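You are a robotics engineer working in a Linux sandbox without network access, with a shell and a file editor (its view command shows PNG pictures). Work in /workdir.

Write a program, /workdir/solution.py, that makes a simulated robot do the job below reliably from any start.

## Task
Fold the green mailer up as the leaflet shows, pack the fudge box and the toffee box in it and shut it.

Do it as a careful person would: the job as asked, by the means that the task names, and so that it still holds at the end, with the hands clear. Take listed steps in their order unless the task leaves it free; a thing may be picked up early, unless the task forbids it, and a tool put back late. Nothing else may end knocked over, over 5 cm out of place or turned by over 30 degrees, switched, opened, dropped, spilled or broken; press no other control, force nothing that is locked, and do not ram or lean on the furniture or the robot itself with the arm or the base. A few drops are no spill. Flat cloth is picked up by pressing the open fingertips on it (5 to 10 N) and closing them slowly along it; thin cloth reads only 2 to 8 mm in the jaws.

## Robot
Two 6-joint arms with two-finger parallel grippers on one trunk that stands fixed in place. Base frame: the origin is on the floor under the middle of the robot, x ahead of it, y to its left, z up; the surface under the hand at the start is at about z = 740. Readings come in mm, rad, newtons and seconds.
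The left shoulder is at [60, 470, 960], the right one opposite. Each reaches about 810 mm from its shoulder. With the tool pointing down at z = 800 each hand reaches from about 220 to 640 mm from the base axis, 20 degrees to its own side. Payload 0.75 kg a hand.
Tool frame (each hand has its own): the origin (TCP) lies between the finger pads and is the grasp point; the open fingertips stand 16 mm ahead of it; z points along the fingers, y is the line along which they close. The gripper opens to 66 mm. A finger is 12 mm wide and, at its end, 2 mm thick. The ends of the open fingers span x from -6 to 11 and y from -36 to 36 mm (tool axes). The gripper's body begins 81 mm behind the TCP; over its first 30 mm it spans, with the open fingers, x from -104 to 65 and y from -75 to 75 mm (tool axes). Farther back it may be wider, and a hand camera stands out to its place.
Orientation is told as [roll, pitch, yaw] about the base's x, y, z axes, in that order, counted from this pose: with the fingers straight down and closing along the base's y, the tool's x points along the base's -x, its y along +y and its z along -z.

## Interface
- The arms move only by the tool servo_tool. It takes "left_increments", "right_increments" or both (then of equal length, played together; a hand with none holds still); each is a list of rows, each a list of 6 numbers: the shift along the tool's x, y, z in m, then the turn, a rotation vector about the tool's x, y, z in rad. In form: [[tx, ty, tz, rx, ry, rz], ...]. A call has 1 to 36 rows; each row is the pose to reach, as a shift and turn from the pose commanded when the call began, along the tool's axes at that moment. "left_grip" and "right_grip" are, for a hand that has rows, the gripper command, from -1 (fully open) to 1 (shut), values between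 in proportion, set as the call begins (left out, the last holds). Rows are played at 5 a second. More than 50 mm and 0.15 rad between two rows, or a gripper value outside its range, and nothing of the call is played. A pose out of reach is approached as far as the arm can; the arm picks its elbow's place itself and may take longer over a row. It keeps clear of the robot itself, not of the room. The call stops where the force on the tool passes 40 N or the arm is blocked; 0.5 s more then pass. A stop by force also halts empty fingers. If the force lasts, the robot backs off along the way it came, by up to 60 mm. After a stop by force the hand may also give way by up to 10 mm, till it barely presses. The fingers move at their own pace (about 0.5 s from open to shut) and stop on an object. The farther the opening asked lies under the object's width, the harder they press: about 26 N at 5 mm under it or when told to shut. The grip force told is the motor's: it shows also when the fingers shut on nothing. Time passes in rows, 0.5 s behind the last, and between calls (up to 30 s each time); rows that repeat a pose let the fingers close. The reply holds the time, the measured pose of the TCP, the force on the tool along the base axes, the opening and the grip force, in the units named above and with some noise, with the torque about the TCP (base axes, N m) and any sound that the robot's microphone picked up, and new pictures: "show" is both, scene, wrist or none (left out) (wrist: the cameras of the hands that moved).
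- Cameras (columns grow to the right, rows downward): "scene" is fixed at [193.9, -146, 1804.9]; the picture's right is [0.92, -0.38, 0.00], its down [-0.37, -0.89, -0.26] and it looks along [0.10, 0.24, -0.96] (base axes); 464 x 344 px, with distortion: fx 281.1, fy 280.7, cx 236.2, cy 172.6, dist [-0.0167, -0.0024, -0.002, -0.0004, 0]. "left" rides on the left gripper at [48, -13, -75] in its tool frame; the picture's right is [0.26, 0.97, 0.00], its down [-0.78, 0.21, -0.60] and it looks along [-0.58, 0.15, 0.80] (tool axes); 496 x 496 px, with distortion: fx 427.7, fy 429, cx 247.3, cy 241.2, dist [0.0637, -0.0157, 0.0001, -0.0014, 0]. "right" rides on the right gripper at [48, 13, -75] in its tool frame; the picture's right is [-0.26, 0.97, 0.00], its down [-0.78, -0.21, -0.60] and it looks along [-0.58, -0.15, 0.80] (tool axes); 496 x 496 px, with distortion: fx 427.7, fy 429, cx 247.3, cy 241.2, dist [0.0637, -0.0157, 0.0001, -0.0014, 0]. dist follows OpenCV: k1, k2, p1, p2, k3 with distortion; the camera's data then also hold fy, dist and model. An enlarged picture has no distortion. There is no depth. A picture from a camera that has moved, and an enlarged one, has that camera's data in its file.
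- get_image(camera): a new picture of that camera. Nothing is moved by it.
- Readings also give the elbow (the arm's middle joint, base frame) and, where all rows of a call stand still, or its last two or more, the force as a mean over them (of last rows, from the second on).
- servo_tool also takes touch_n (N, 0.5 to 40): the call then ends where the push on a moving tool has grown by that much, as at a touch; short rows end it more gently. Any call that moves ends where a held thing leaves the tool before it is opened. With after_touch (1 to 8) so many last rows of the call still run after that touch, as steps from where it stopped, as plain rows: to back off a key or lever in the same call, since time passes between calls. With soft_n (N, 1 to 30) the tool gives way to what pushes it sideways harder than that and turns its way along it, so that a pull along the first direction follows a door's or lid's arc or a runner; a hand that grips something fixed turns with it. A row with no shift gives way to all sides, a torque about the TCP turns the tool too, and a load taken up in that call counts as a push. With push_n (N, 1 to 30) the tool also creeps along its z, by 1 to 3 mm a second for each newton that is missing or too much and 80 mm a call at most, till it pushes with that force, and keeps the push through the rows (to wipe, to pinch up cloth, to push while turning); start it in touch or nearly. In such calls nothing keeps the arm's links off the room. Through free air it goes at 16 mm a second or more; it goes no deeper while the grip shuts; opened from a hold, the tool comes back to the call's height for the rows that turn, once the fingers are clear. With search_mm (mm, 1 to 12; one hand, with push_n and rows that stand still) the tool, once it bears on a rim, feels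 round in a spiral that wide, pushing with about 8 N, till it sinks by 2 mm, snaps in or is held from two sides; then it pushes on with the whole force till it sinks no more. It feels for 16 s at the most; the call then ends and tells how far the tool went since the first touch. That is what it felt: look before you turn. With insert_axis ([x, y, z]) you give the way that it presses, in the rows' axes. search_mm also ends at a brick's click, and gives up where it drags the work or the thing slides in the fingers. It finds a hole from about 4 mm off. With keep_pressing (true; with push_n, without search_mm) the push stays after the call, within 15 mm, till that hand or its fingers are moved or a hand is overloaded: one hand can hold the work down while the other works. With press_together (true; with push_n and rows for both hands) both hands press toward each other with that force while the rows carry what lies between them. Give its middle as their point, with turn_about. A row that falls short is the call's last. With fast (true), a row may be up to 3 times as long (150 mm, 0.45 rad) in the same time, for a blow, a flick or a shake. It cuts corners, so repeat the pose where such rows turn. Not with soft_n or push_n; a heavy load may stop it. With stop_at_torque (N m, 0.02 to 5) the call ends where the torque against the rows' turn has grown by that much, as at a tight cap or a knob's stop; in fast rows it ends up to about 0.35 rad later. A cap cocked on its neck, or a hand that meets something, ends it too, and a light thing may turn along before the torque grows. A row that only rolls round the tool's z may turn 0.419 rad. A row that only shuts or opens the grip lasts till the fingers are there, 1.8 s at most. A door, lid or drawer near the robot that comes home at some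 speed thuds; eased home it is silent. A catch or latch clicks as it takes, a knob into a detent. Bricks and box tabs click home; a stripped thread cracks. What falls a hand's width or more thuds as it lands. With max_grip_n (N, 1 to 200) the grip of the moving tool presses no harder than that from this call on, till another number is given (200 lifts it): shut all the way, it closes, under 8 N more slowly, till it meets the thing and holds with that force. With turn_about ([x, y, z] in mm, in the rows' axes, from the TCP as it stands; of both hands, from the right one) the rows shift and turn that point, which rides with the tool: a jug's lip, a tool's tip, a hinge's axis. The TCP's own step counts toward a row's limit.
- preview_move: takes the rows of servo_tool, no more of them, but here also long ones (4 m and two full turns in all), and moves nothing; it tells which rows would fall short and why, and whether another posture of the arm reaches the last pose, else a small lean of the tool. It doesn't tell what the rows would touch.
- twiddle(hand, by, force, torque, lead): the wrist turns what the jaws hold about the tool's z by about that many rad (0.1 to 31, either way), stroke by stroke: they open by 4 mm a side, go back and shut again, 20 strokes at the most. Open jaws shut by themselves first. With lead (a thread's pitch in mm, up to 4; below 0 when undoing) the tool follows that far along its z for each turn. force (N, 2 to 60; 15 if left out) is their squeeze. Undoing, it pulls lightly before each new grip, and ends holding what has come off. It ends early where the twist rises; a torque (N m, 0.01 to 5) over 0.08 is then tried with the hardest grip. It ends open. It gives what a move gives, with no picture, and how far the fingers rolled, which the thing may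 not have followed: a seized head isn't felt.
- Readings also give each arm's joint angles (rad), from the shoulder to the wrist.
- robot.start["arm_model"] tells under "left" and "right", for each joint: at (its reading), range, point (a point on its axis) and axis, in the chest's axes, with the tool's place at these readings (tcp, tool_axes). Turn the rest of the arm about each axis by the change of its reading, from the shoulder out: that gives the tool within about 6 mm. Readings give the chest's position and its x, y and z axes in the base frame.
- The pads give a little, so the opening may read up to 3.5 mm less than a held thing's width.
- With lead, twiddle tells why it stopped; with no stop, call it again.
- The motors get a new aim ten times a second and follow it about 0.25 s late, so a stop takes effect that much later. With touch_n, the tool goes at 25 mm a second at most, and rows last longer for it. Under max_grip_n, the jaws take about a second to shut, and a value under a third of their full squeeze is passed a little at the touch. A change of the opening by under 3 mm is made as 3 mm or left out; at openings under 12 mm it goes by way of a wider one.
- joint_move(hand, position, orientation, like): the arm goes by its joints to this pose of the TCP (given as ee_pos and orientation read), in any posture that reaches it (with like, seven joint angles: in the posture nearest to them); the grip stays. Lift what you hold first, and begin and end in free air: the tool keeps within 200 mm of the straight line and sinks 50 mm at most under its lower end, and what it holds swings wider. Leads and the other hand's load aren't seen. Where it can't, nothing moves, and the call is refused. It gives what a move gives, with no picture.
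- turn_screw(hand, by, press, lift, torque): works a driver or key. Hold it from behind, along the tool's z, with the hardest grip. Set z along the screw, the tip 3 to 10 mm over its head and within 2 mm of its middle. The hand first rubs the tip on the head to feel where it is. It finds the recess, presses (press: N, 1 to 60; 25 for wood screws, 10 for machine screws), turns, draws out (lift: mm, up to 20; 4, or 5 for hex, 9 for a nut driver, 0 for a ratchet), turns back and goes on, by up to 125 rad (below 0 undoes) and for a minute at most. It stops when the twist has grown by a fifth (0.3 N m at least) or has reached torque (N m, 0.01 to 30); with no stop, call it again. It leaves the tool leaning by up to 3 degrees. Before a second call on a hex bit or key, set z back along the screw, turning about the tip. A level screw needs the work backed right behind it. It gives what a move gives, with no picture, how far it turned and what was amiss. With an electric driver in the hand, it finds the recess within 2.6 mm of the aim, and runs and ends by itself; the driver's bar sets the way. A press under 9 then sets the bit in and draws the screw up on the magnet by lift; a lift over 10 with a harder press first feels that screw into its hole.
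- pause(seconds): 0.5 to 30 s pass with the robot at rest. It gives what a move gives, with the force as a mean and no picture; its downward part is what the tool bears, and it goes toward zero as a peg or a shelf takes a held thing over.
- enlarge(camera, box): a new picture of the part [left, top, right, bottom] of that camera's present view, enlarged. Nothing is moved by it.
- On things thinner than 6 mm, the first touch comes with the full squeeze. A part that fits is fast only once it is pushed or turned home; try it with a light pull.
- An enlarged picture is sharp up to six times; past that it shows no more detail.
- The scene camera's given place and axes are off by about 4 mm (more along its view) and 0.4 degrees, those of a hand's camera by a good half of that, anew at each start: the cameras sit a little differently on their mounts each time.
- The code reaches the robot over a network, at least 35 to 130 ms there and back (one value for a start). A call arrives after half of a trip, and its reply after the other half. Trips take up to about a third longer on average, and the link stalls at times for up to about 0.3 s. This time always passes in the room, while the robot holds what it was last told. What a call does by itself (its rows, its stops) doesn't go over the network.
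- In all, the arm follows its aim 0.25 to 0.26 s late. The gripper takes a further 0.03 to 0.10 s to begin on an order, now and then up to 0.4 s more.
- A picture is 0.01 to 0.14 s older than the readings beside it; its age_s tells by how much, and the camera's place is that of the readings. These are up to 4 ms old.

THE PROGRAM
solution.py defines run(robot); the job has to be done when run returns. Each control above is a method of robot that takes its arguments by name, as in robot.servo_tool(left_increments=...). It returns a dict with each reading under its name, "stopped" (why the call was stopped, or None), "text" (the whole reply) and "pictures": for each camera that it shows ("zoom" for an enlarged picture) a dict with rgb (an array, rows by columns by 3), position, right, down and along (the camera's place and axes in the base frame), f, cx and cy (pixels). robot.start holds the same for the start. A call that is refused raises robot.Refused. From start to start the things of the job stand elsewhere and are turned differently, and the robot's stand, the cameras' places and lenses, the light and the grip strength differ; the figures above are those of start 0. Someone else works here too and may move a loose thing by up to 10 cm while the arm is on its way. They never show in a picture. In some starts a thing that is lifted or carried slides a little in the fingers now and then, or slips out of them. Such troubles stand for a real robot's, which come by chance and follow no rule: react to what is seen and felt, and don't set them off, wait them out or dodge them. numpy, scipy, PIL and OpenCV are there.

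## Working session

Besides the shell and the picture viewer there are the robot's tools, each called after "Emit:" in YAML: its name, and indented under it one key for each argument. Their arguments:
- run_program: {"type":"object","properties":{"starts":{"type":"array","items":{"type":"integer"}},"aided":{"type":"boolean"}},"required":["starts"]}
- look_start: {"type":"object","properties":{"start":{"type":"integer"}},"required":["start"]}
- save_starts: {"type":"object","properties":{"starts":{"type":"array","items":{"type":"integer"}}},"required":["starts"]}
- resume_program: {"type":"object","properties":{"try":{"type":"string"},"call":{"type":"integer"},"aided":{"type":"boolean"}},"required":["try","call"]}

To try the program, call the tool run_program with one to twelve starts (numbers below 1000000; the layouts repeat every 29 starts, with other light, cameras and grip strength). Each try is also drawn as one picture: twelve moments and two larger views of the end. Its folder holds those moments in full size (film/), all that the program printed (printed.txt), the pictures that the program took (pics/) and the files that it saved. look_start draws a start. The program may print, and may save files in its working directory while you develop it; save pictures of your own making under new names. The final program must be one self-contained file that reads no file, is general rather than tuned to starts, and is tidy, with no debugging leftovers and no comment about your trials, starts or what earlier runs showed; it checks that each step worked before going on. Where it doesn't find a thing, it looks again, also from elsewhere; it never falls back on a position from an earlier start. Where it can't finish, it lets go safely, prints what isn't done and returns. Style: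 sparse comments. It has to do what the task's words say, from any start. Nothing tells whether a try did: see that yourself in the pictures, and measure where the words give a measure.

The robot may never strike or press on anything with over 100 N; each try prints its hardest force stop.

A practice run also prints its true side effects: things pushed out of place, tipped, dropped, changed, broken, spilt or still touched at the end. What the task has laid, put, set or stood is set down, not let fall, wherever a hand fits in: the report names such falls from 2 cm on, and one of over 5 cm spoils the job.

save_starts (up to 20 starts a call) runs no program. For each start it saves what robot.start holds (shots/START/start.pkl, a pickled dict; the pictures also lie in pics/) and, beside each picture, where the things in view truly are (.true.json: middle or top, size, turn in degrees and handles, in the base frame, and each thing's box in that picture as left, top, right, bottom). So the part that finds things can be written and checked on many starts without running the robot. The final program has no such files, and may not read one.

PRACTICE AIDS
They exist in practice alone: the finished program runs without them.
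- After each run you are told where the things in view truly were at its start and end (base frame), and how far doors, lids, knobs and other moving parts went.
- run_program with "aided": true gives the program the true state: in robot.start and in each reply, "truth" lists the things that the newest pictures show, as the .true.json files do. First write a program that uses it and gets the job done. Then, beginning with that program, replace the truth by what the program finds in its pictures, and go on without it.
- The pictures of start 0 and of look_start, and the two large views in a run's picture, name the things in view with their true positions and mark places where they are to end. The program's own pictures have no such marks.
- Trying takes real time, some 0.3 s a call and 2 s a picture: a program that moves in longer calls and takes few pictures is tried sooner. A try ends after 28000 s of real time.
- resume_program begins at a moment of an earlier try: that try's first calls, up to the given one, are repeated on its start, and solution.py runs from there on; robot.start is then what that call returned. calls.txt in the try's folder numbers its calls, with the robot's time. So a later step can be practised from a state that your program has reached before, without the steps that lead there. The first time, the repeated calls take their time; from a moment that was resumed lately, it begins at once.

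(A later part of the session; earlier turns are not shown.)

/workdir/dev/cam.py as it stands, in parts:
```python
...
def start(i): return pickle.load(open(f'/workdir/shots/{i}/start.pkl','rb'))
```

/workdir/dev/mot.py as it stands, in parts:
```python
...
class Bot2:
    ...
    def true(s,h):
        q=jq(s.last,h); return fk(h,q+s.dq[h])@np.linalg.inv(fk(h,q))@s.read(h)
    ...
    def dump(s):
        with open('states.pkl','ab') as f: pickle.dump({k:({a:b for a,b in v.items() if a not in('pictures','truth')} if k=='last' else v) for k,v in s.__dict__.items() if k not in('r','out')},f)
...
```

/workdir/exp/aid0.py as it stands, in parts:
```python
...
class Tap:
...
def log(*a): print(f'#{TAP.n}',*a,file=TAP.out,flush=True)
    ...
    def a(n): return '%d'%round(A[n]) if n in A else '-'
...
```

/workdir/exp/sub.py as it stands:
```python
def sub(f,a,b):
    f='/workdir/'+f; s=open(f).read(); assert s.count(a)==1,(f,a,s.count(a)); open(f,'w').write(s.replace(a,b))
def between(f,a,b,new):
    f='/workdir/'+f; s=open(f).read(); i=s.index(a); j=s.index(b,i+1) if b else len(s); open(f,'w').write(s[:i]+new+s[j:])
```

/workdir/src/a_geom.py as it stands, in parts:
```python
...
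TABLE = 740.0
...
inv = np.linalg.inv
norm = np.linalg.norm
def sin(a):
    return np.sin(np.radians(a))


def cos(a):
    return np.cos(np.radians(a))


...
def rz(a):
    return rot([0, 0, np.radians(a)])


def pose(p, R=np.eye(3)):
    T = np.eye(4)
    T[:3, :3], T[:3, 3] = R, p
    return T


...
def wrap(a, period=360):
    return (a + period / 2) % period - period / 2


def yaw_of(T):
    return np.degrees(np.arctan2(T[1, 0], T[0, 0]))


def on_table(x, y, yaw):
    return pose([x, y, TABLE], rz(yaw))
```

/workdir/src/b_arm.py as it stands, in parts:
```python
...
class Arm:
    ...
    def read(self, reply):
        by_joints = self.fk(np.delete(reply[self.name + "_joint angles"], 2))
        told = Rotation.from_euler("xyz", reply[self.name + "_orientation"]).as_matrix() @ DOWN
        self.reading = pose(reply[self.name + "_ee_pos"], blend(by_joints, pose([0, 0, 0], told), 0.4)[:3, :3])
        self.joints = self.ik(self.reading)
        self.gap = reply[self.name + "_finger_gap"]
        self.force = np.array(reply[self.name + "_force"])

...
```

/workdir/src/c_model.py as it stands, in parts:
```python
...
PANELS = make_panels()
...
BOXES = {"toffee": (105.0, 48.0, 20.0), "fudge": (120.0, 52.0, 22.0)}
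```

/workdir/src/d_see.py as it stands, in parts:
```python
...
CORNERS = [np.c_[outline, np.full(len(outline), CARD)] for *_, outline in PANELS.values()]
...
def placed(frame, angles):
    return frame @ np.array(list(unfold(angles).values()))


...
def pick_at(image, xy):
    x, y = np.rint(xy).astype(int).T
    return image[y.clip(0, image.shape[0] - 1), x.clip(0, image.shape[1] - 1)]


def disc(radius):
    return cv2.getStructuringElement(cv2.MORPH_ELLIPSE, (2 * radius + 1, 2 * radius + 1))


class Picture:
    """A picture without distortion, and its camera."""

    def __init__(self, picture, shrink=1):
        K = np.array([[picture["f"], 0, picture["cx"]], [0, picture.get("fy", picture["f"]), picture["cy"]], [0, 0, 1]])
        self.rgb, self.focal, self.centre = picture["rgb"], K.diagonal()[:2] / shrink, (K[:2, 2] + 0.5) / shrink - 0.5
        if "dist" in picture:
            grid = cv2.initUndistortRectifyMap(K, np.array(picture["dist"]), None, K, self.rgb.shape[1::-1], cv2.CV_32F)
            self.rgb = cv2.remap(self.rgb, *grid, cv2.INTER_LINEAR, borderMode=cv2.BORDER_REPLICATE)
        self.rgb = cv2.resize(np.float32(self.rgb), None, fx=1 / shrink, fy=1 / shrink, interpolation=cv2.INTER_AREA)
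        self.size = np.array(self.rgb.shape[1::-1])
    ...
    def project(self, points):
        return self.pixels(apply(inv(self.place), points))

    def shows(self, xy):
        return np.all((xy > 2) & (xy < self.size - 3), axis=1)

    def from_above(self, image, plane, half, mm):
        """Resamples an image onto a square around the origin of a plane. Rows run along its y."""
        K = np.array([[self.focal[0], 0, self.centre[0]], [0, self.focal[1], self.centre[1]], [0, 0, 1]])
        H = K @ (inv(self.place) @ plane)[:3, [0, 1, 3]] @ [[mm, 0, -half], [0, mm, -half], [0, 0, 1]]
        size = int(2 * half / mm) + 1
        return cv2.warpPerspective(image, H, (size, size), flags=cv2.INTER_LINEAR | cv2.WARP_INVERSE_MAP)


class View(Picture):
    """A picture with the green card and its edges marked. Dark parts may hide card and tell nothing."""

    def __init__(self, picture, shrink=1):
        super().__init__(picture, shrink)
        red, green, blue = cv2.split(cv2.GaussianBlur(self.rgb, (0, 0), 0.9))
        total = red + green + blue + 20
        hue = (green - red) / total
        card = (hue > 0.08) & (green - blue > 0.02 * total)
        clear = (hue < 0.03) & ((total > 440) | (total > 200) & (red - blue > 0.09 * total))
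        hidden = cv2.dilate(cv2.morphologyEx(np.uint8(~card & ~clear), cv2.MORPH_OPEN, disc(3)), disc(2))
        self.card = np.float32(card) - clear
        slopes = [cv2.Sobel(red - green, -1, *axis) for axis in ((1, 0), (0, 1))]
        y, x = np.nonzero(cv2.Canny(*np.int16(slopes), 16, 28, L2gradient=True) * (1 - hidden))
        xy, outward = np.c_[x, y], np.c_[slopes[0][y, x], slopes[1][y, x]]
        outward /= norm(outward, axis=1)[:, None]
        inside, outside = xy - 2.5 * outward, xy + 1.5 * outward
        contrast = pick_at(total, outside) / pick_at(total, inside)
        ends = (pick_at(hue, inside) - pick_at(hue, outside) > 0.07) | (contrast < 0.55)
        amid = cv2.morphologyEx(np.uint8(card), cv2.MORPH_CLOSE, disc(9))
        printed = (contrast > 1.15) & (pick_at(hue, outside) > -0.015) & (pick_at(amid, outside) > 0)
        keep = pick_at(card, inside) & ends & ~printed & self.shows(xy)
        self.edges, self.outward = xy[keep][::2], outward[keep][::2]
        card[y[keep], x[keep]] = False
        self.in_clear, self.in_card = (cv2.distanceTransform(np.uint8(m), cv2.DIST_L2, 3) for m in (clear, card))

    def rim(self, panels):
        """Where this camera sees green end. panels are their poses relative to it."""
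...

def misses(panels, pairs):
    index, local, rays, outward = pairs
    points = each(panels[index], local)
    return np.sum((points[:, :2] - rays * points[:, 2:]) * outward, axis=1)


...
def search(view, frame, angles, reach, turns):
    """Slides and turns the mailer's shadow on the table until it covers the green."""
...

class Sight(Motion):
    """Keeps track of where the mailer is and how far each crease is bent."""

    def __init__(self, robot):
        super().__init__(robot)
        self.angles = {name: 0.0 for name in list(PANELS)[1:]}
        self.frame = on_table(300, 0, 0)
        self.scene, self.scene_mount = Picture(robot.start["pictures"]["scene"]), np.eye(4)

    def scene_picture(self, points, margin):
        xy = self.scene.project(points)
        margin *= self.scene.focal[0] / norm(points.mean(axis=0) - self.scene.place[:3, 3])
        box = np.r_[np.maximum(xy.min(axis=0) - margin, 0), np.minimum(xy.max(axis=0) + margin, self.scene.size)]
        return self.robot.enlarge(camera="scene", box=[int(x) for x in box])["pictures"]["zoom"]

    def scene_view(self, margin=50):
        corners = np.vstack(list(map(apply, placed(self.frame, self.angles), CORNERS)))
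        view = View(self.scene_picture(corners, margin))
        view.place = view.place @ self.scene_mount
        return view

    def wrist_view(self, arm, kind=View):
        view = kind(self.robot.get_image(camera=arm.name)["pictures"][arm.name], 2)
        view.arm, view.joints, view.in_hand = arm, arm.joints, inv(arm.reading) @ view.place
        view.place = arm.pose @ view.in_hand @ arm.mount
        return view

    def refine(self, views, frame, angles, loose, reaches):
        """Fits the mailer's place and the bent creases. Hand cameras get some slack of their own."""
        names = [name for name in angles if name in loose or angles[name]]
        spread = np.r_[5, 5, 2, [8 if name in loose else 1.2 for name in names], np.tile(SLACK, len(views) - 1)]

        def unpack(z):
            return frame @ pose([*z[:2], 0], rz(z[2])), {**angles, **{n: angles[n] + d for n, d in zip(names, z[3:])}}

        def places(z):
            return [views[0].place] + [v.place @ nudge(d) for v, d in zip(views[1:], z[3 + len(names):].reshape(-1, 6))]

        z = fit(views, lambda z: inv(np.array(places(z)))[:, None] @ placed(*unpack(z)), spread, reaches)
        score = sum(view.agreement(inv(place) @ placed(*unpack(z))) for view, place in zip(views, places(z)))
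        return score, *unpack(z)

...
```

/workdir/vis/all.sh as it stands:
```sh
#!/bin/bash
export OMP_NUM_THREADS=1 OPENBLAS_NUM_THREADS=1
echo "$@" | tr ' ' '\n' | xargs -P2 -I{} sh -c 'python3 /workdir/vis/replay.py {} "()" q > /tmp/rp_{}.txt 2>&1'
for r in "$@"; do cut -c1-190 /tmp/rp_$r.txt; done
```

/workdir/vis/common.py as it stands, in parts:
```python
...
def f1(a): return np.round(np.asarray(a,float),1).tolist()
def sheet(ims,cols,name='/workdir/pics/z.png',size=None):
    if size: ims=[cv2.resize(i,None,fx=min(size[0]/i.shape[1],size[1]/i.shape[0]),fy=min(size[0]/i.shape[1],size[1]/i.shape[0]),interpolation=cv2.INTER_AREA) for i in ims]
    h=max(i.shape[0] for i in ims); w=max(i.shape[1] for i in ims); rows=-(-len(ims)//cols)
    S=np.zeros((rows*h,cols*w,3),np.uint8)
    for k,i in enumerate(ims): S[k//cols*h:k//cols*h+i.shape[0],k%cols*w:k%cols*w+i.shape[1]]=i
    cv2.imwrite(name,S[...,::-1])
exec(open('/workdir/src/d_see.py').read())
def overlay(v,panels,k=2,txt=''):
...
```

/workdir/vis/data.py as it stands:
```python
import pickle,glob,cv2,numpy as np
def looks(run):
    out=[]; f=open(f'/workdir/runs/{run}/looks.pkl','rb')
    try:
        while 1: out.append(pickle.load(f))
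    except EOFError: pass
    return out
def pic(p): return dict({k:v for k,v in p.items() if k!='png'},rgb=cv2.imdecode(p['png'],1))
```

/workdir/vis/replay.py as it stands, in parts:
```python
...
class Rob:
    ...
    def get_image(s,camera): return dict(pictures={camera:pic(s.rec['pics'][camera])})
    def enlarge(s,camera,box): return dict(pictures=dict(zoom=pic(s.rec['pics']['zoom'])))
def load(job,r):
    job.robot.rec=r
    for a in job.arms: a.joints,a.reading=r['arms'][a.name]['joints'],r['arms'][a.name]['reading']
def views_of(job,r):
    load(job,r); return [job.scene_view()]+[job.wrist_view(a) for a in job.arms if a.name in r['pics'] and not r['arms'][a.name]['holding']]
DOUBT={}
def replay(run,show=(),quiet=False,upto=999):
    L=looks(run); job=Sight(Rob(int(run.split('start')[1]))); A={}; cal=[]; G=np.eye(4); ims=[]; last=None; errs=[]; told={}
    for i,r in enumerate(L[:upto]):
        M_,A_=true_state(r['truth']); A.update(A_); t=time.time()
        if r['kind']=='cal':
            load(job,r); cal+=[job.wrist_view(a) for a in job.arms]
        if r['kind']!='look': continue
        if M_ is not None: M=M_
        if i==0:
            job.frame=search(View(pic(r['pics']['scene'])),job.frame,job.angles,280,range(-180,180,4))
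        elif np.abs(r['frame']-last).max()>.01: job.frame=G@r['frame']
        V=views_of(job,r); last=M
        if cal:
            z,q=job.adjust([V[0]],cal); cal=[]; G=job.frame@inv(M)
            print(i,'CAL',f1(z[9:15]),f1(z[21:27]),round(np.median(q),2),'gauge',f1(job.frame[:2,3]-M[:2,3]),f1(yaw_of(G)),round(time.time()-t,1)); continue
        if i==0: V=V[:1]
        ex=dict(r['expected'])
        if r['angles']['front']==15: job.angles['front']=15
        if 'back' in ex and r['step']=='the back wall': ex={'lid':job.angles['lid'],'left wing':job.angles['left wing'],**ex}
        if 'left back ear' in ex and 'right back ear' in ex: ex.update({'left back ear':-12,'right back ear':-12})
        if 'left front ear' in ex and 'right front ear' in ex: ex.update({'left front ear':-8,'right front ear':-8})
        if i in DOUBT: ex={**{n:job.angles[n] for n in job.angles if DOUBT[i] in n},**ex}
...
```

View /workdir/pics/z.png

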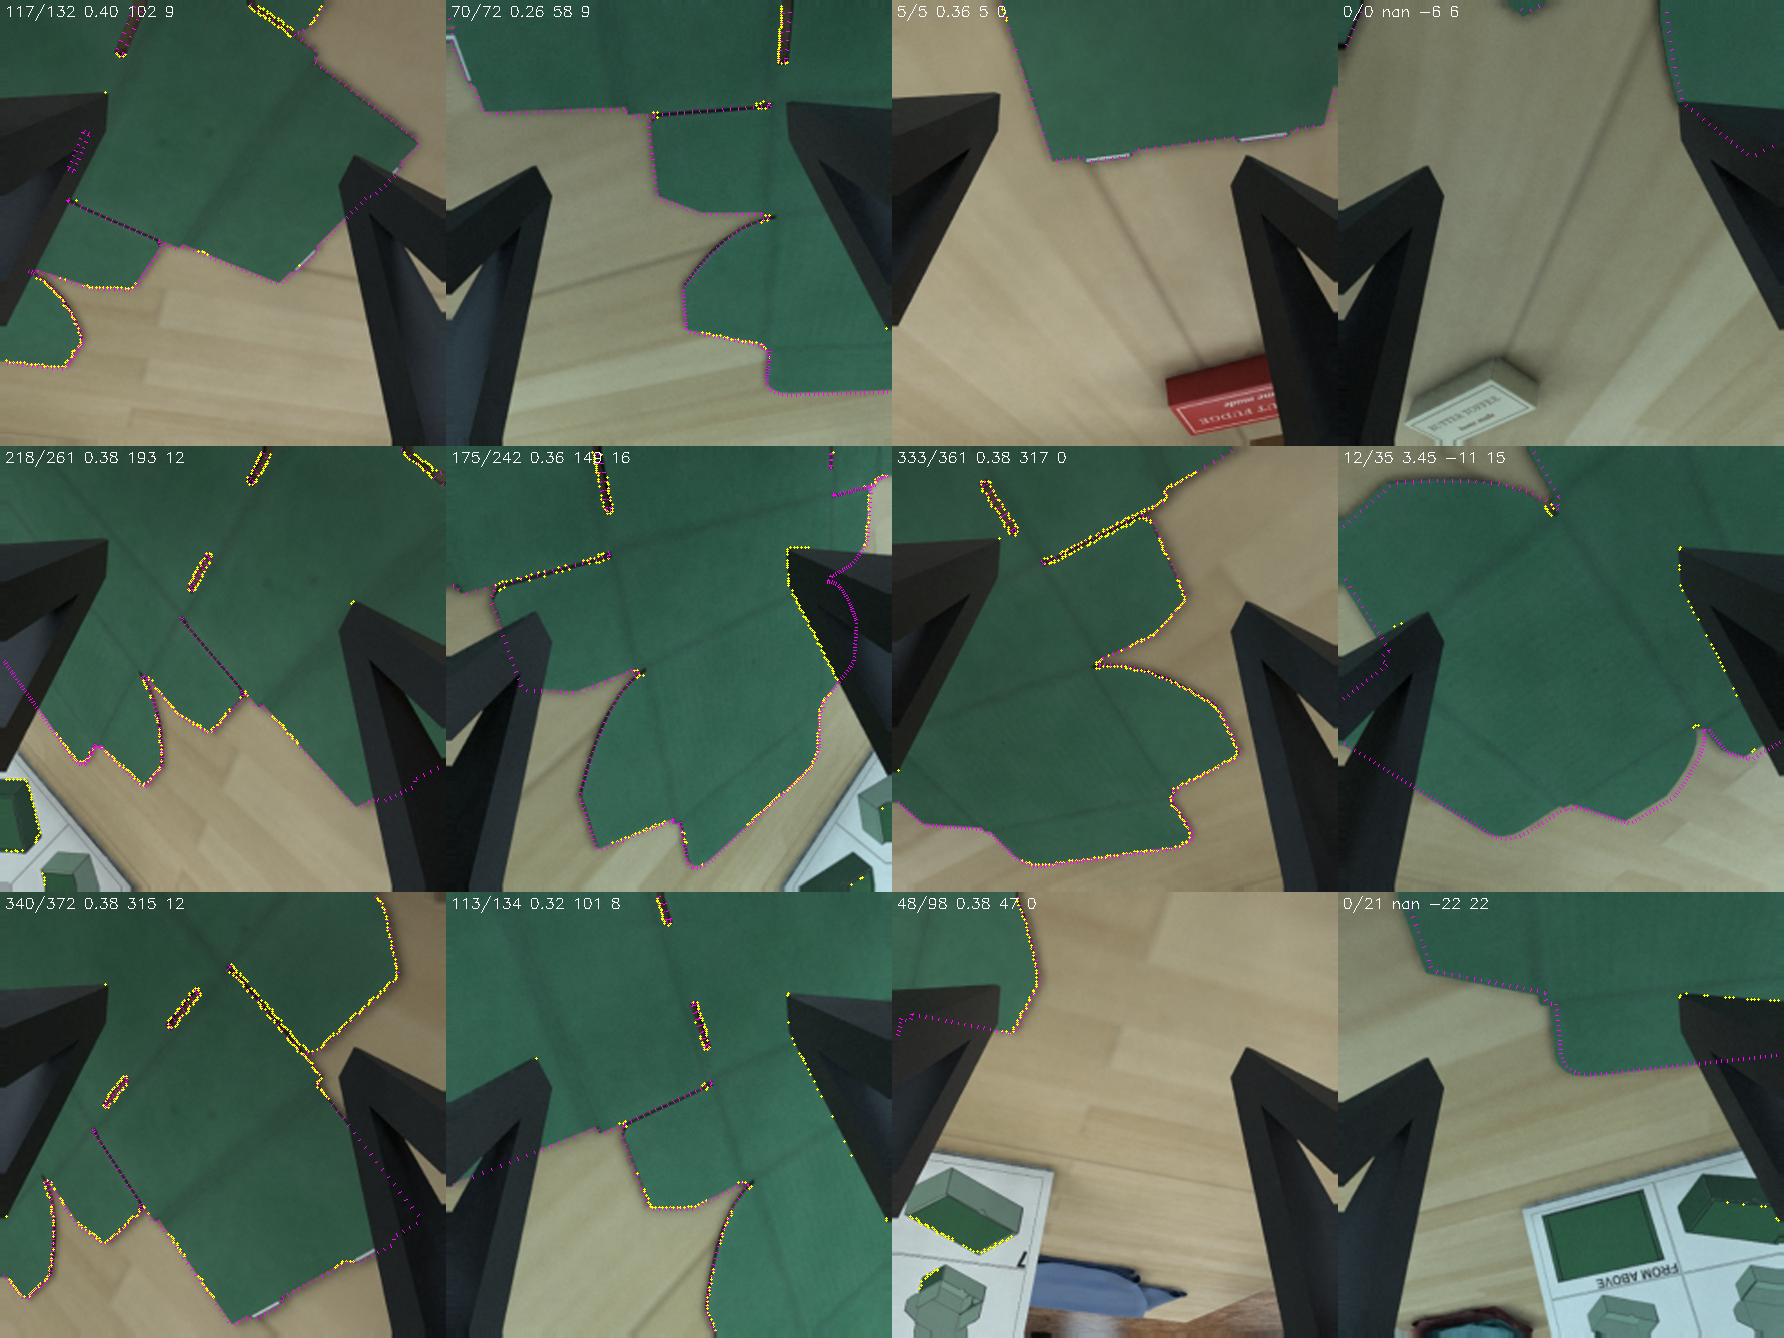

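```bash
cd /workdir && python3 - <<'E'
exec(open('/workdir/vis/common.py').read())
import json
G=np.array([(x,y,TABLE) for x in range(200,600,5) for y in range(-500,500,5)],float)
rows={c:[] for c in('scene','left','right')}
for s in range(29):
    st=pickle.load(open(f'shots/{s}/start.pkl','rb'))
    for c in rows:
        P=Picture(st['pictures'][c]); xy=P.project(G); px=pick_at(cv2.GaussianBlur(P.rgb,(0,0),1.),xy[P.shows(xy)])
        top=px[(px[:,0]>np.percentile(px[:,0],80))&(px.max(1)<252)]
        w=np.median(top,0); k=np.array([1.2,1,.7])/(w/w[1]); q=px*k
        h=(q[:,1]-q[:,0])/(q.sum(1)+20); card=q[h>.1]; rob=q[(h<.07)&(q.sum(1)<220)]
        m=lambda a:np.median(a,0) if len(a)>20 else np.full(3,np.nan)
        ca,ro=m(card),m(rob)
        rows[c].append([w[0]/w[1],w[2]/w[1],w.sum(),(ca[1]-ca[0])/(ca.sum()+20),(ca[1]-ca[2])/(ca.sum()+20),ca.sum(),(ro[1]-ro[0])/(ro.sum()+20),(ro[0]-ro[2])/(ro.sum()+20),ro.sum()])
np.set_printoptions(suppress=True,linewidth=200)
print('wood r/g b/g sum | card hue g-b sum | robot hue r-b sum')
for c in rows: print(c); print(np.round(np.nanpercentile(rows[c],[0,10,50,90,100],axis=0),3))
E
```

```text
wood r/g b/g sum | card hue g-b sum | robot hue r-b sum
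scene
[[  1.046   0.689 424.735   0.121   0.119 188.489  -0.04    0.041 124.943]
 [  1.096   0.724 446.628   0.123   0.124 203.131  -0.021   0.051 132.439]
 [  1.154   0.764 489.072   0.127   0.129 235.976  -0.018   0.059 156.705]
 [  1.187   0.796 549.788   0.131   0.133 256.764  -0.013   0.067 172.256]
 [  1.215   0.823 579.577   0.134   0.137 269.819  -0.009   0.095 190.976]]
left
[[  1.053   0.686 378.722   0.123   0.114 176.07   -0.049   0.031  78.481]
 [  1.087   0.715 385.435   0.125   0.121 186.415  -0.043   0.045  89.551]
 [  1.15    0.752 447.499   0.13    0.125 213.246  -0.026   0.069 117.375]
 [  1.182   0.807 503.13    0.132   0.128 240.862  -0.007   0.091 170.976]
 [  1.248   0.843 515.334   0.135   0.13  252.314   0.001   0.111 183.799]]
right
[[  0.946   0.64  333.614   0.124   0.113 152.991  -0.054   0.025  87.853]
 [  1.072   0.711 389.369   0.125   0.116 188.143  -0.032   0.044  95.258]
 [  1.146   0.743 418.715   0.129   0.123 216.61   -0.019   0.063 118.765]
 [  1.181   0.79  492.456   0.132   0.13  257.015  -0.009   0.089 138.368]
 [  1.403   0.859 525.469   0.134   0.137 272.371   0.003   0.118 166.728]]
```

```bash
cd /workdir && python3 - <<'E'
exec(open('/workdir/exp/sub.py').read())
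f='src/d_see.py'
sub(f,'''class Picture:
    """A picture without distortion, and its camera."""
''','''class View:
    """A picture without distortion, and its camera."""
''')
between(f,'\n\nclass View(Picture)','        total = red','''
    def mark(self, gains):
        """Finds the green card and its edges. Dark parts may hide card and tell nothing."""
        red, green, blue = cv2.split(cv2.GaussianBlur(self.rgb * gains, (0, 0), 0.9))
''')
sub(f,'''(hue > 0.08) & (green - blue > 0.02 * total)''','(hue > 0.075) & (green - blue > 0.025 * total)')
sub(f,'''(hue < 0.03) & ((total > 440) | (total > 200) & (red - blue > 0.09 * total))''','(hue < 0.02) & ((total > 440) | (total > 180) & (red - blue > 0.07 * total))')
sub(f,'''for m in (clear, card))
''','''for m in (clear, card))
        return self
''')
sub(f,'def misses(','''def white_balance(views):
    """The gains that give the table top its known colour."""
    table = np.array([(x, y, TABLE) for x in range(200, 600, 5) for y in range(-500, 500, 5)])
    colours = np.vstack([pick_at(v.rgb, xy[v.shows(xy)]) for v in views for xy in [v.project(table)]])
    wood = np.median(colours[colours[:, 0] >= np.percentile(colours[:, 0], 80)], axis=0)
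    return np.float32(WOOD * wood[1] / wood)


def misses(''')
sub(f,'SLACK = ','WOOD = np.array([1.14, 1.0, 0.79])\nSLACK = ')
sub(f,'''Picture(robot.start["pictures"]["scene"]), np.eye(4)
''','''View(robot.start["pictures"]["scene"]), np.eye(4)
        self.gains = {"scene": white_balance([self.scene])}
''')
between(f,'    def scene_picture','    def refine','''    def scene_view(self, points, margin):
        xy = self.scene.project(points)
        margin *= self.scene.focal[0] / norm(points.mean(axis=0) - self.scene.place[:3, 3])
        box = np.r_[np.maximum(xy.min(axis=0) - margin, 0), np.minimum(xy.max(axis=0) + margin, self.scene.size)]
        view = View(self.robot.enlarge(camera="scene", box=[int(x) for x in box])["pictures"]["zoom"])
        view.place = view.place @ self.scene_mount
        return view

    def mailer_view(self):
        corners = np.vstack(list(map(apply, placed(self.frame, self.angles), CORNERS)))
        return self.scene_view(corners, 50).mark(self.gains["scene"])

    def hand_view(self, arm, shrink=2):
        view = View(self.robot.get_image(camera=arm.name)["pictures"][arm.name], shrink)
        view.arm, view.joints, view.in_hand = arm, arm.joints, inv(arm.reading) @ view.place
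        view.place = arm.pose @ view.in_hand @ arm.mount
        return view

''')
f='vis/replay.py'
sub(f,"[job.scene_view()]+[job.wrist_view(a) for a in job.arms if a.name in r['pics'] and not r['arms'][a.name]['holding']]","[job.mailer_view()]+[job.hand_view(a).mark(job.gains.get(a.name,1)) for a in job.arms if a.name in r['pics'] and not r['arms'][a.name]['holding']]")
sub(f,"job.wrist_view(a) for a in job.arms]","job.hand_view(a) for a in job.arms]")
sub(f,"job.frame=search(View(pic(r['pics']['scene'])),","job.scene=View(pic(r['pics']['scene'])); job.gains['scene']=white_balance([job.scene]); job.frame=search(job.scene.mark(job.gains['scene']),")
sub(f,"            z,q=job.adjust","            for a in job.arms: job.gains[a.name]=white_balance([v for v in cal if v.arm is a])\n            for v in cal: v.mark(job.gains[v.arm.name])\n            z,q=job.adjust")
E
vis/all.sh 068_start18 067_start18 063_start9 062_start9 
export OMP_NUM_THREADS=1 OPENBLAS_NUM_THREADS=1; python3 - <<'E'
__name__='x'
exec(open('/workdir/vis/replay.py').read())
ims=[]
for run in('068_start0','068_start15','068_start2'):
    job=replay(run,(),True,8)
    for r in looks(run):
        if r['kind']=='box' and r['box']+' box' in r['truth']:
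            x=r['truth'][r['box']+' box']; B=pose([*x['centre'][:2],x['centre'][2]+BOXES[r['box']][2]/2],rz(x['yaw'])); load(job,r)
            arms=[a for a in job.arms if a.name in r['pics']]
            v=job.hand_view(arms[0],1) if arms else job.scene_view(np.zeros((1,3))+[300,0,740],50)
            o=v.from_above(v.rgb*job.gains[arms[0].name if arms else 'scene'],B,80,.7)[::-1]
            ims.append(np.uint8(o.clip(0,255)))
sheet(ims,7)
E
```

```text
0 ng out the w [10.6, 14.9, -0.4] {} [] 0.7
7 CAL [1.5, -0.0, 0.2, -1.8, -1.9, -3.0] [-2.0, -0.2, 0.6, 3.3, 2.3, 3.4] 0.76 gauge [-4.8, -0.6] -1.1 0.9
25 CAL [1.6, -0.0, 0.1, -1.8, -2.0, -2.9] [-2.1, -0.1, 0.5, 3.3, 2.3, 3.3] 0.87 gauge [-1.2, -0.8] -1.0 0.8
38 CAL [1.6, 0.2, -0.2, -1.8, -1.9, -2.9] [-2.2, -0.3, 0.6, 3.2, 2.3, 3.3] 0.88 gauge [0.1, -1.6] -1.1 0.9
068_start18 rms [0.3, 0.2, 0.2] max [0.5, 0.6, 0.3]
0 ng out the w [10.6, 14.9, -0.4] {} [] 0.6
7 CAL [1.5, -0.1, 0.2, -1.7, -1.9, -2.9] [-2.0, -0.2, 0.6, 3.3, 2.2, 3.3] 0.76 gauge [-4.9, -0.6] -1.0 1.1
32 CAL [1.5, 0.2, -0.1, -1.7, -1.8, -3.0] [-2.0, -0.1, 0.5, 3.3, 2.3, 3.4] 0.88 gauge [-3.0, -0.6] -1.2 1.1
067_start18 rms [0.3, 0.3, 0.2] max [0.4, 0.6, 0.4]
0 ng out the w [-3.0, 3.9, -0.7] {} [] 0.7
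7 CAL [-0.5, 0.2, -0.6, 0.8, 2.3, 2.4] [0.9, 0.1, -0.1, -1.7, -0.0, -0.8] 0.86 gauge [-0.2, 0.5] 0.1 1.2
30 CAL [-0.5, 0.2, -0.6, 0.8, 2.2, 2.4] [0.9, 0.0, -0.0, -1.7, -0.1, -1.0] 0.88 gauge [-0.9, -0.0] 0.2 1.0
43 front wall [-0.3, -0.2, 0.1] {'Lfront ear': (11, -4)} ['front'] 2.5
50 ing the lid  [-0.3, -0.3, 0.3] {'Rback ear': (87, 70)} ['back'] 3.2
063_start9 rms [0.3, 0.3, 0.1] max [0.8, 0.7, 0.3]
0 ng out the w [-3.0, 3.9, -0.7] {} [] 0.7
7 CAL [-0.5, 0.3, -0.6, 0.7, 2.3, 2.4] [1.0, 0.2, -0.3, -1.7, 0.1, -0.7] 0.87 gauge [-0.3, 1.0] 0.0 1.1
28 CAL [-0.5, 0.1, -0.6, 0.8, 2.2, 2.4] [0.8, 0.1, -0.1, -1.7, -0.1, -1.1] 0.9 gauge [-0.5, -0.4] 0.4 1.0
062_start9 rms [0.3, 0.4, 0.2] max [0.5, 0.6, 0.3]
0 ng out the w [4.2, 8.1, -0.4] {} [] 0.7
7 CAL [-0.7, -0.2, 0.3, 1.7, -0.3, 3.0] [-0.0, -0.1, -0.2, 1.4, -0.4, -0.3] 0.89 gauge [-0.4, -0.2] 0.2 0.9
068_start0 rms [4.2, 8.1, 0.4] max [4.2, 8.1, 0.4]
0 ng out the w [5.4, 15.2, -0.3] {} [] 0.6
7 CAL [-1.0, 0.2, -0.1, 2.6, 1.4, -1.9] [0.3, 0.0, 0.0, -0.5, 0.7, 1.5] 0.88 gauge [-2.1, -1.1] 0.3 1.2
068_start15 rms [5.4, 15.2, 0.3] max [5.4, 15.2, 0.3]
0 ng out the w [3.0, 8.7, -0.1] {} [] 0.8
7 CAL [0.8, 0.3, 0.1, -1.3, -2.3, -1.2] [-0.6, -0.3, 0.2, 1.1, -0.4, -0.7] 0.85 gauge [3.2, 0.6] -0.2 0.9
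068_start2 rms [3.0, 8.7, 0.1] max [3.0, 8.7, 0.1]
```

View /workdir/pics/z.png

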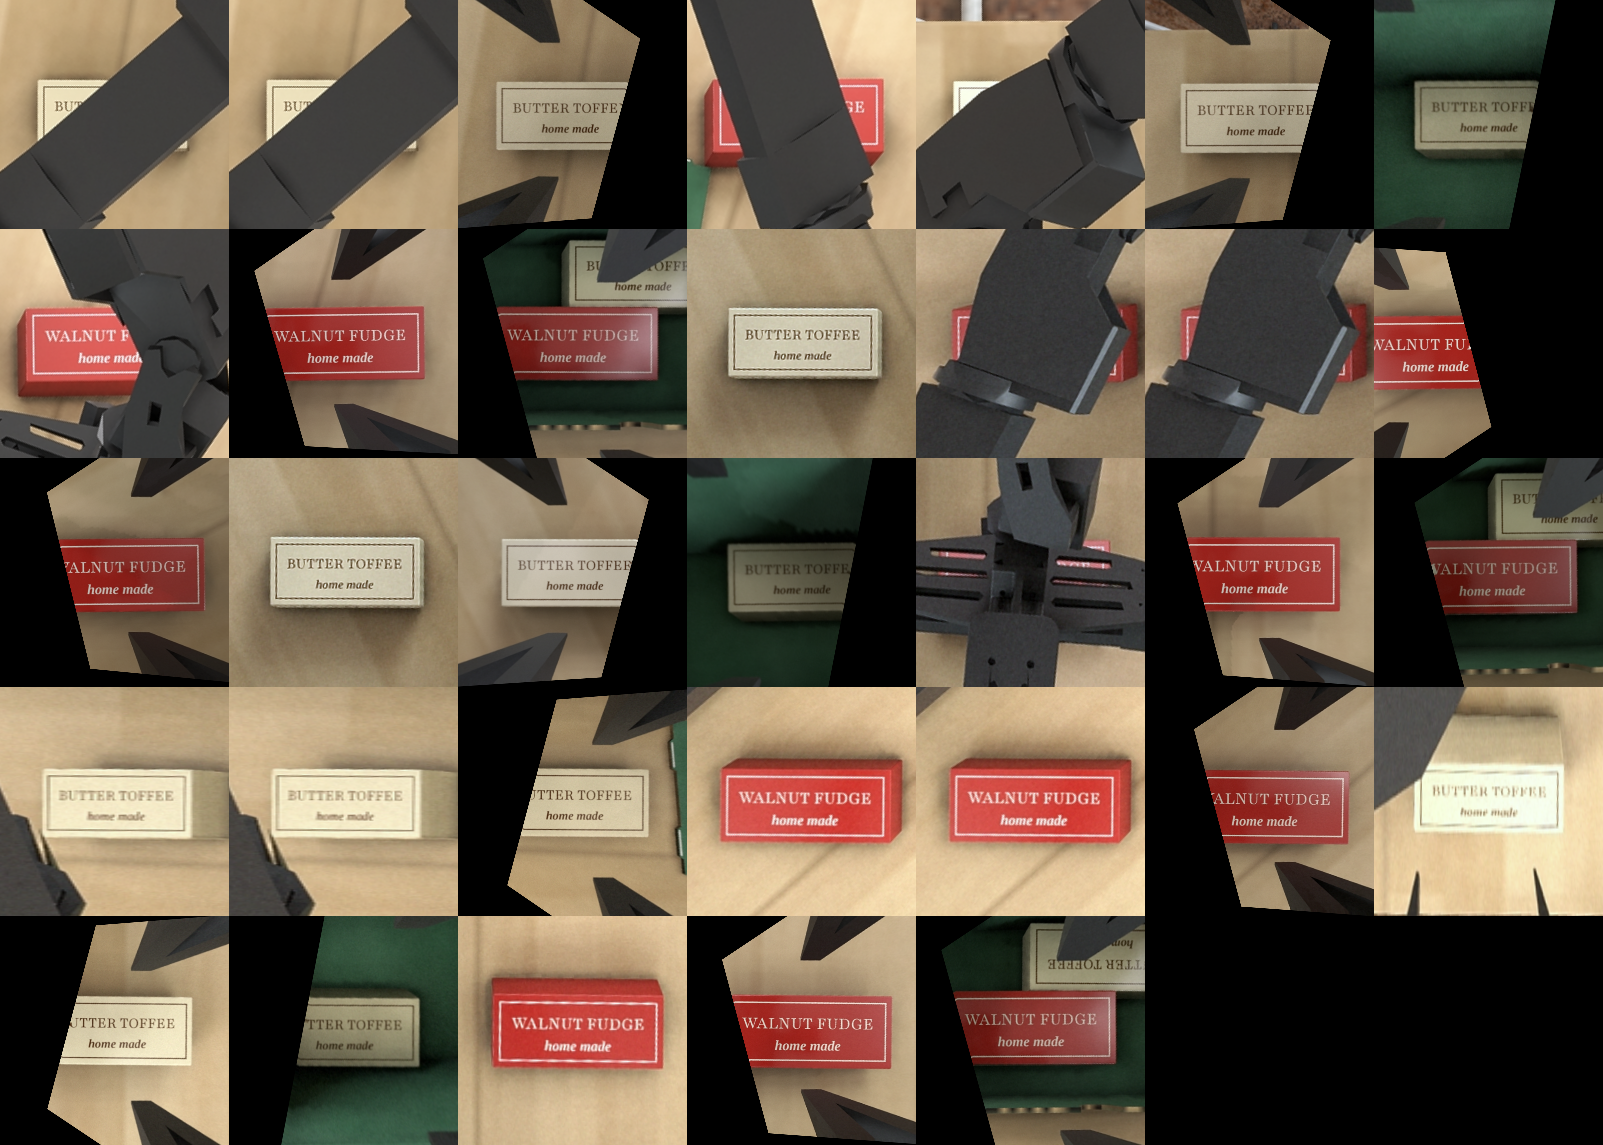

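```bash
cd /workdir && python3 - <<'E'
exec(open('/workdir/exp/sub.py').read())
f='src/d_see.py'
sub(f,'\n\nclass Sight(','''

def label(name, turn):
    """A template for the thin frame that is printed on a sweets box."""
    length, width, _ = BOXES[name]
    x, y = np.meshgrid(*[np.arange(-68, 69)] * 2)
    off = np.maximum(np.abs(x * cos(turn) + y * sin(turn)) - length / 2,
                     np.abs(y * cos(turn) - x * sin(turn)) - width / 2) + 4.1
    line, margin = np.exp(-off**2 / 1.5), 1.0 * ((np.abs(off) > 2.2) & (off < 3.4) & (off > -6))
    return np.float32(line / line.sum() - margin / margin.sum())


def find_label(name, view, gains, centre, reach):
    """How much of a box's frame shows within reach of a point on its underside, and where the box lies."""
    top = pose(np.add(centre, [0, 0, BOXES[name][2]]))
    rgb = view.from_above(cv2.GaussianBlur(view.rgb * gains, (0, 0), 0.6), top, reach + 68, 1) + 8
    paper = cv2.morphologyEx(rgb, cv2.MORPH_OPEN if name == "fudge" else cv2.MORPH_CLOSE, disc(3))
    red = paper[..., 0] > 1.45 * paper[..., 1]
    ink = np.clip(np.abs(np.log(rgb[..., 1] / paper[..., 1])) * 9 - 0.4, 0, 1) * (red == (name == "fudge"))

    def match(turn):
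        _, score, _, (x, y) = cv2.minMaxLoc(cv2.matchTemplate(ink, label(name, turn), cv2.TM_CCORR))
        return score, turn, x - reach, y - reach

    rough = max(map(match, range(0, 180, 3)))[1]
    score, turn, x, y = max(map(match, rough + np.arange(-2, 2.1, 0.5)))
    return score, pose(np.add(centre, [x, y, 0]), rz(turn))


class Sight(''')
E
export OMP_NUM_THREADS=1 OPENBLAS_NUM_THREADS=1; python3 - <<'E'
__name__='x'
exec(open('/workdir/vis/replay.py').read())
import io,contextlib
for run in('068_start0','068_start15','068_start2','068_start18'):
    with contextlib.redirect_stdout(io.StringIO()): job=replay(run,(),True,8)
    for r in looks(run):
        if r['kind']=='box' and r['box']+' box' in r['truth']:
            n=r['box']; x=r['truth'][n+' box']; load(job,r); t=time.time()
            arms=[a for a in job.arms if a.name in r['pics']]
            v=job.hand_view(arms[0],1) if arms else job.scene_view(np.zeros((1,3))+[300,0,740],50); g=job.gains[arms[0].name if arms else 'scene']
            c=[x['centre'][0]+20,x['centre'][1]-15,x['centre'][2]-BOXES[n][2]/2]
            s,B=find_label(n,v,g,c,120); o='fudge' if n=='toffee' else 'toffee'
            print(run,n,arms[0].name if arms else 'scene',round(s,2),f1(B[:2,3]-x['centre'][:2]),f1(wrap(yaw_of(B)-x['yaw'],180)),'other',round(find_label(o,v,g,c,120)[0],2),round((time.time()-t)/2,1))
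E
python3 - <<'E'
exec(open('/workdir/vis/common.py').read())
import json
for s in range(29):
    st=pickle.load(open(f'shots/{s}/start.pkl','rb')); T={}
    for c in('scene','left','right'): T.update({t['name']:t for t in json.load(open(f'/workdir/shots/{s}/pics/000_{c}.true.json'))['things']})
    v=View(st['pictures']['scene']); v.mark(white_balance([v])); A={n:0. for n in list(PANELS)[1:]}; t=time.time()
    F=search(v,on_table(300,0,0),A,280,range(-180,180,4)); m=T['green mailer']
    print(s,f1(F[:2,3]-m['centre'][:2]),f1(wrap(yaw_of(F)-m['yaw']-90)),end=' | ')
E
```

```text
068_start0 toffee scene 0.25 [9.0, -5.0] 0.5 other 0.0 0.2
068_start0 toffee scene 0.25 [9.0, -5.0] 0.5 other 0.0 0.2
068_start0 toffee right 0.3 [1.0, 1.0] -0.5 other 0.0 0.2
068_start0 fudge scene 0.23 [-2.0, -1.0] -2.0 other 0.21 0.2
068_start0 toffee scene 0.23 [81.0, -86.0] 0.0 other 0.0 0.2
068_start0 toffee right 0.43 [3.0, 3.0] 0.0 other 0.02 0.2
068_start0 toffee right 0.38 [8.0, 6.0] 2.0 other 0.0 0.2
068_start0 fudge scene 0.24 [-44.0, 23.0] -89.0 other 0.25 0.2
068_start0 fudge left 0.27 [-9.0, 41.0] 0.5 other 0.27 0.2
068_start0 fudge left 0.28 [42.0, -4.0] 0.0 other 0.39 0.2
068_start15 toffee scene 0.5 [-1.0, 0.0] 0.0 other 0.0 0.2
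068_start15 fudge scene 0.12 [-4.0, -5.0] 3.0 other 0.2 0.2
068_start15 fudge scene 0.12 [-4.0, -5.0] 2.5 other 0.2 0.2
068_start15 fudge left 0.22 [-15.0, 78.0] 0.5 other 0.2 0.2
068_start15 fudge left 0.24 [28.0, -34.0] 0.5 other 0.32 0.2
068_start15 toffee scene 0.5 [-1.0, 0.0] -0.5 other 0.0 0.2
068_start15 toffee right 0.28 [-2.0, 2.0] -1.0 other 0.01 0.2
068_start15 toffee right 0.37 [-16.0, -1.0] 1.0 other 0.0 0.2
068_start15 fudge scene 0.02 [74.0, -20.0] -27.0 other 0.24 0.2
068_start15 fudge left 0.33 [-4.0, -2.0] 0.0 other 0.26 0.2
068_start15 fudge left 0.3 [-5.0, -1.0] 1.0 other 0.42 0.2
068_start2 toffee scene 0.42 [1.0, 1.0] -0.5 other 0.0 0.2
068_start2 toffee scene 0.42 [1.0, 1.0] -0.5 other 0.0 0.2
068_start2 toffee right 0.3 [0.0, 25.0] 1.0 other 0.0 0.2
068_start2 fudge scene 0.37 [4.0, -1.0] -0.5 other 0.33 0.2
068_start2 fudge scene 0.37 [4.0, -1.0] -0.5 other 0.33 0.1
068_start2 fudge left 0.21 [-16.0, 39.0] -0.5 other 0.22 0.1
068_start2 toffee scene 0.3 [121.0, 6.0] 87.5 other 0.0 0.1
068_start2 toffee right 0.33 [2.0, 0.0] -0.5 other 0.0 0.1
068_start2 toffee right 0.39 [-9.0, 8.0] -1.5 other 0.0 0.1
068_start2 fudge scene 0.42 [4.0, -2.0] 0.0 other 0.37 0.1
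068_start2 fudge left 0.27 [8.0, 41.0] -1.0 other 0.37 0.1
068_start2 fudge left 0.26 [44.0, -4.0] 0.0 other 0.38 0.1
068_start18 toffee scene 0.57 [-18.0, 3.0] -0.5 other 0.0 0.1
068_start18 fudge scene 0.31 [5.0, -2.0] -2.0 other 0.16 0.1
068_start18 fudge scene 0.31 [5.0, -2.0] -2.0 other 0.16 0.1
068_start18 fudge left 0.26 [32.0, 30.0] -1.5 other 0.25 0.1
068_start18 toffee scene 0.57 [-18.0, 3.0] -0.5 other 0.0 0.1
068_start18 fudge scene 0.2 [6.0, -3.0] -3.5 other 0.19 0.1
0 [-2.0, 9.0] -2.0 | 1 [-4.0, -7.0] 0.0 | 2 [1.0, 5.0] 1.0 | 3 [-14.0, -4.0] 2.0 | 4 [-2.0, 4.0] -1.0 | 5 [4.0, 5.0] -1.0 | 6 [5.0, 8.0] -1.0 | 7 [1.0, 3.0] -1.0 | 8 [-3.0, -5.0] 0.0 | 9 [-1.0, 5.0] 0.0 | 10 [-3.0, 7.0] 1.0 | 11 [7.0, 5.0] 0.0 | 12 [0.0, -4.0] 0.0 | 13 [-4.0, 5.0] 0.0 | 14 [1.0, 6.0] 0.0 | 15 [-4.0, 20.0] -2.0 | 16 [-16.0, 0.0] 0.0 | 17 [-1.0, 18.0] -1.0 | 18 [16.0, 5.0] 1.0 | 19 [-9.0, -8.0] 0.0 | 20 [0.0, 1.0] 0.0 | 21 [-8.0, -3.0] 1.0 | 22 [-7.0, -9.0] 1.0 | 23 [3.0, 6.0] 0.0 | 24 [-4.0, 4.0] 0.0 | 25 [-9.0, 13.0] -1.0 | 26 [9.0, 3.0] 2.0 | 27 [6.0, -4.0] 1.0 | 28 [10.0, -3.0] -1.0 | 
```

```bash
cd /workdir && export OMP_NUM_THREADS=1 OPENBLAS_NUM_THREADS=1; cat > vis/boxdata.py <<'E'
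__name__='x'
exec(open('/workdir/vis/replay.py').read())
import io,contextlib
D=[]
for run in('068_start0','068_start15','068_start2','068_start18','063_start9'):
    with contextlib.redirect_stdout(io.StringIO()): job=replay(run,(),True,8)
    for r in looks(run):
        if r['kind']=='box' and r['box']+' box' in r['truth']:
            n=r['box']; x=r['truth'][n+' box']; load(job,r)
            arms=[a for a in job.arms if a.name in r['pics']]
            v=job.hand_view(arms[0],1) if arms else job.scene_view(np.zeros((1,3))+[300,0,740],50); g=job.gains[arms[0].name if arms else 'scene']
            D.append((run,n,arms[0].name if arms else 'scene',{k:w for k,w in v.__dict__.items() if k!='arm'},g,x))
pickle.dump(D,open('/tmp/boxdata.pkl','wb'))
E
python3 vis/boxdata.py; python3 - <<'E'
exec(open('/workdir/vis/common.py').read())
np.set_printoptions(suppress=True,linewidth=220)
for run,n,c,d,g,x in pickle.load(open('/tmp/boxdata.pkl','rb')):
    if c=='scene': continue
    v=View.__new__(View); v.__dict__=d
    B=pose([*x['centre'][:2],x['centre'][2]+BOXES[n][2]/2],rz(x['yaw']))
    o=v.from_above(v.rgb*g,B,80,.25); G=o[...,1]
    col=G[:,320-40:320+40].mean(1); s=1 if n=='fudge' else -1; y=(np.arange(len(col))-320)/4
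    from scipy.signal import find_peaks
    p,_=find_peaks(s*col,prominence=8,width=(1,9)); row=np.median(G[320-60:320+60],0); q,_=find_peaks(s*row,prominence=8,width=(1,9))
    print(run,n,x['size'],x['centre'][2],y[p],y[q][[0,-1]],np.median(o[280:360,260:380].reshape(-1,3),0).round())
E
```

```text
068_start0 toffee [105.0, 48.0, 20.0] 750.0 [-20.     7.    17.75] [-49.5 -49.5] [164. 154. 128.]
068_start0 toffee [105.0, 48.0, 20.0] 750.0 [-21.75  -0.25  16.5 ] [-51.25  34.  ] [168. 159. 136.]
068_start0 toffee [105.0, 48.0, 20.0] 753.0 [-19.25  18.75] [-47.5 -47.5] [132. 129. 103.]
068_start0 fudge [120.0, 52.0, 22.0] 751.0 [-20.5  -13.     2.     5.25   8.5   19.75] [-3.75 52.  ] [153.  45.  41.]Traceback (most recent call last):
  File "<stdin>", line 11, in <module>
IndexError: index 0 is out of bounds for axis 0 with size 0
```

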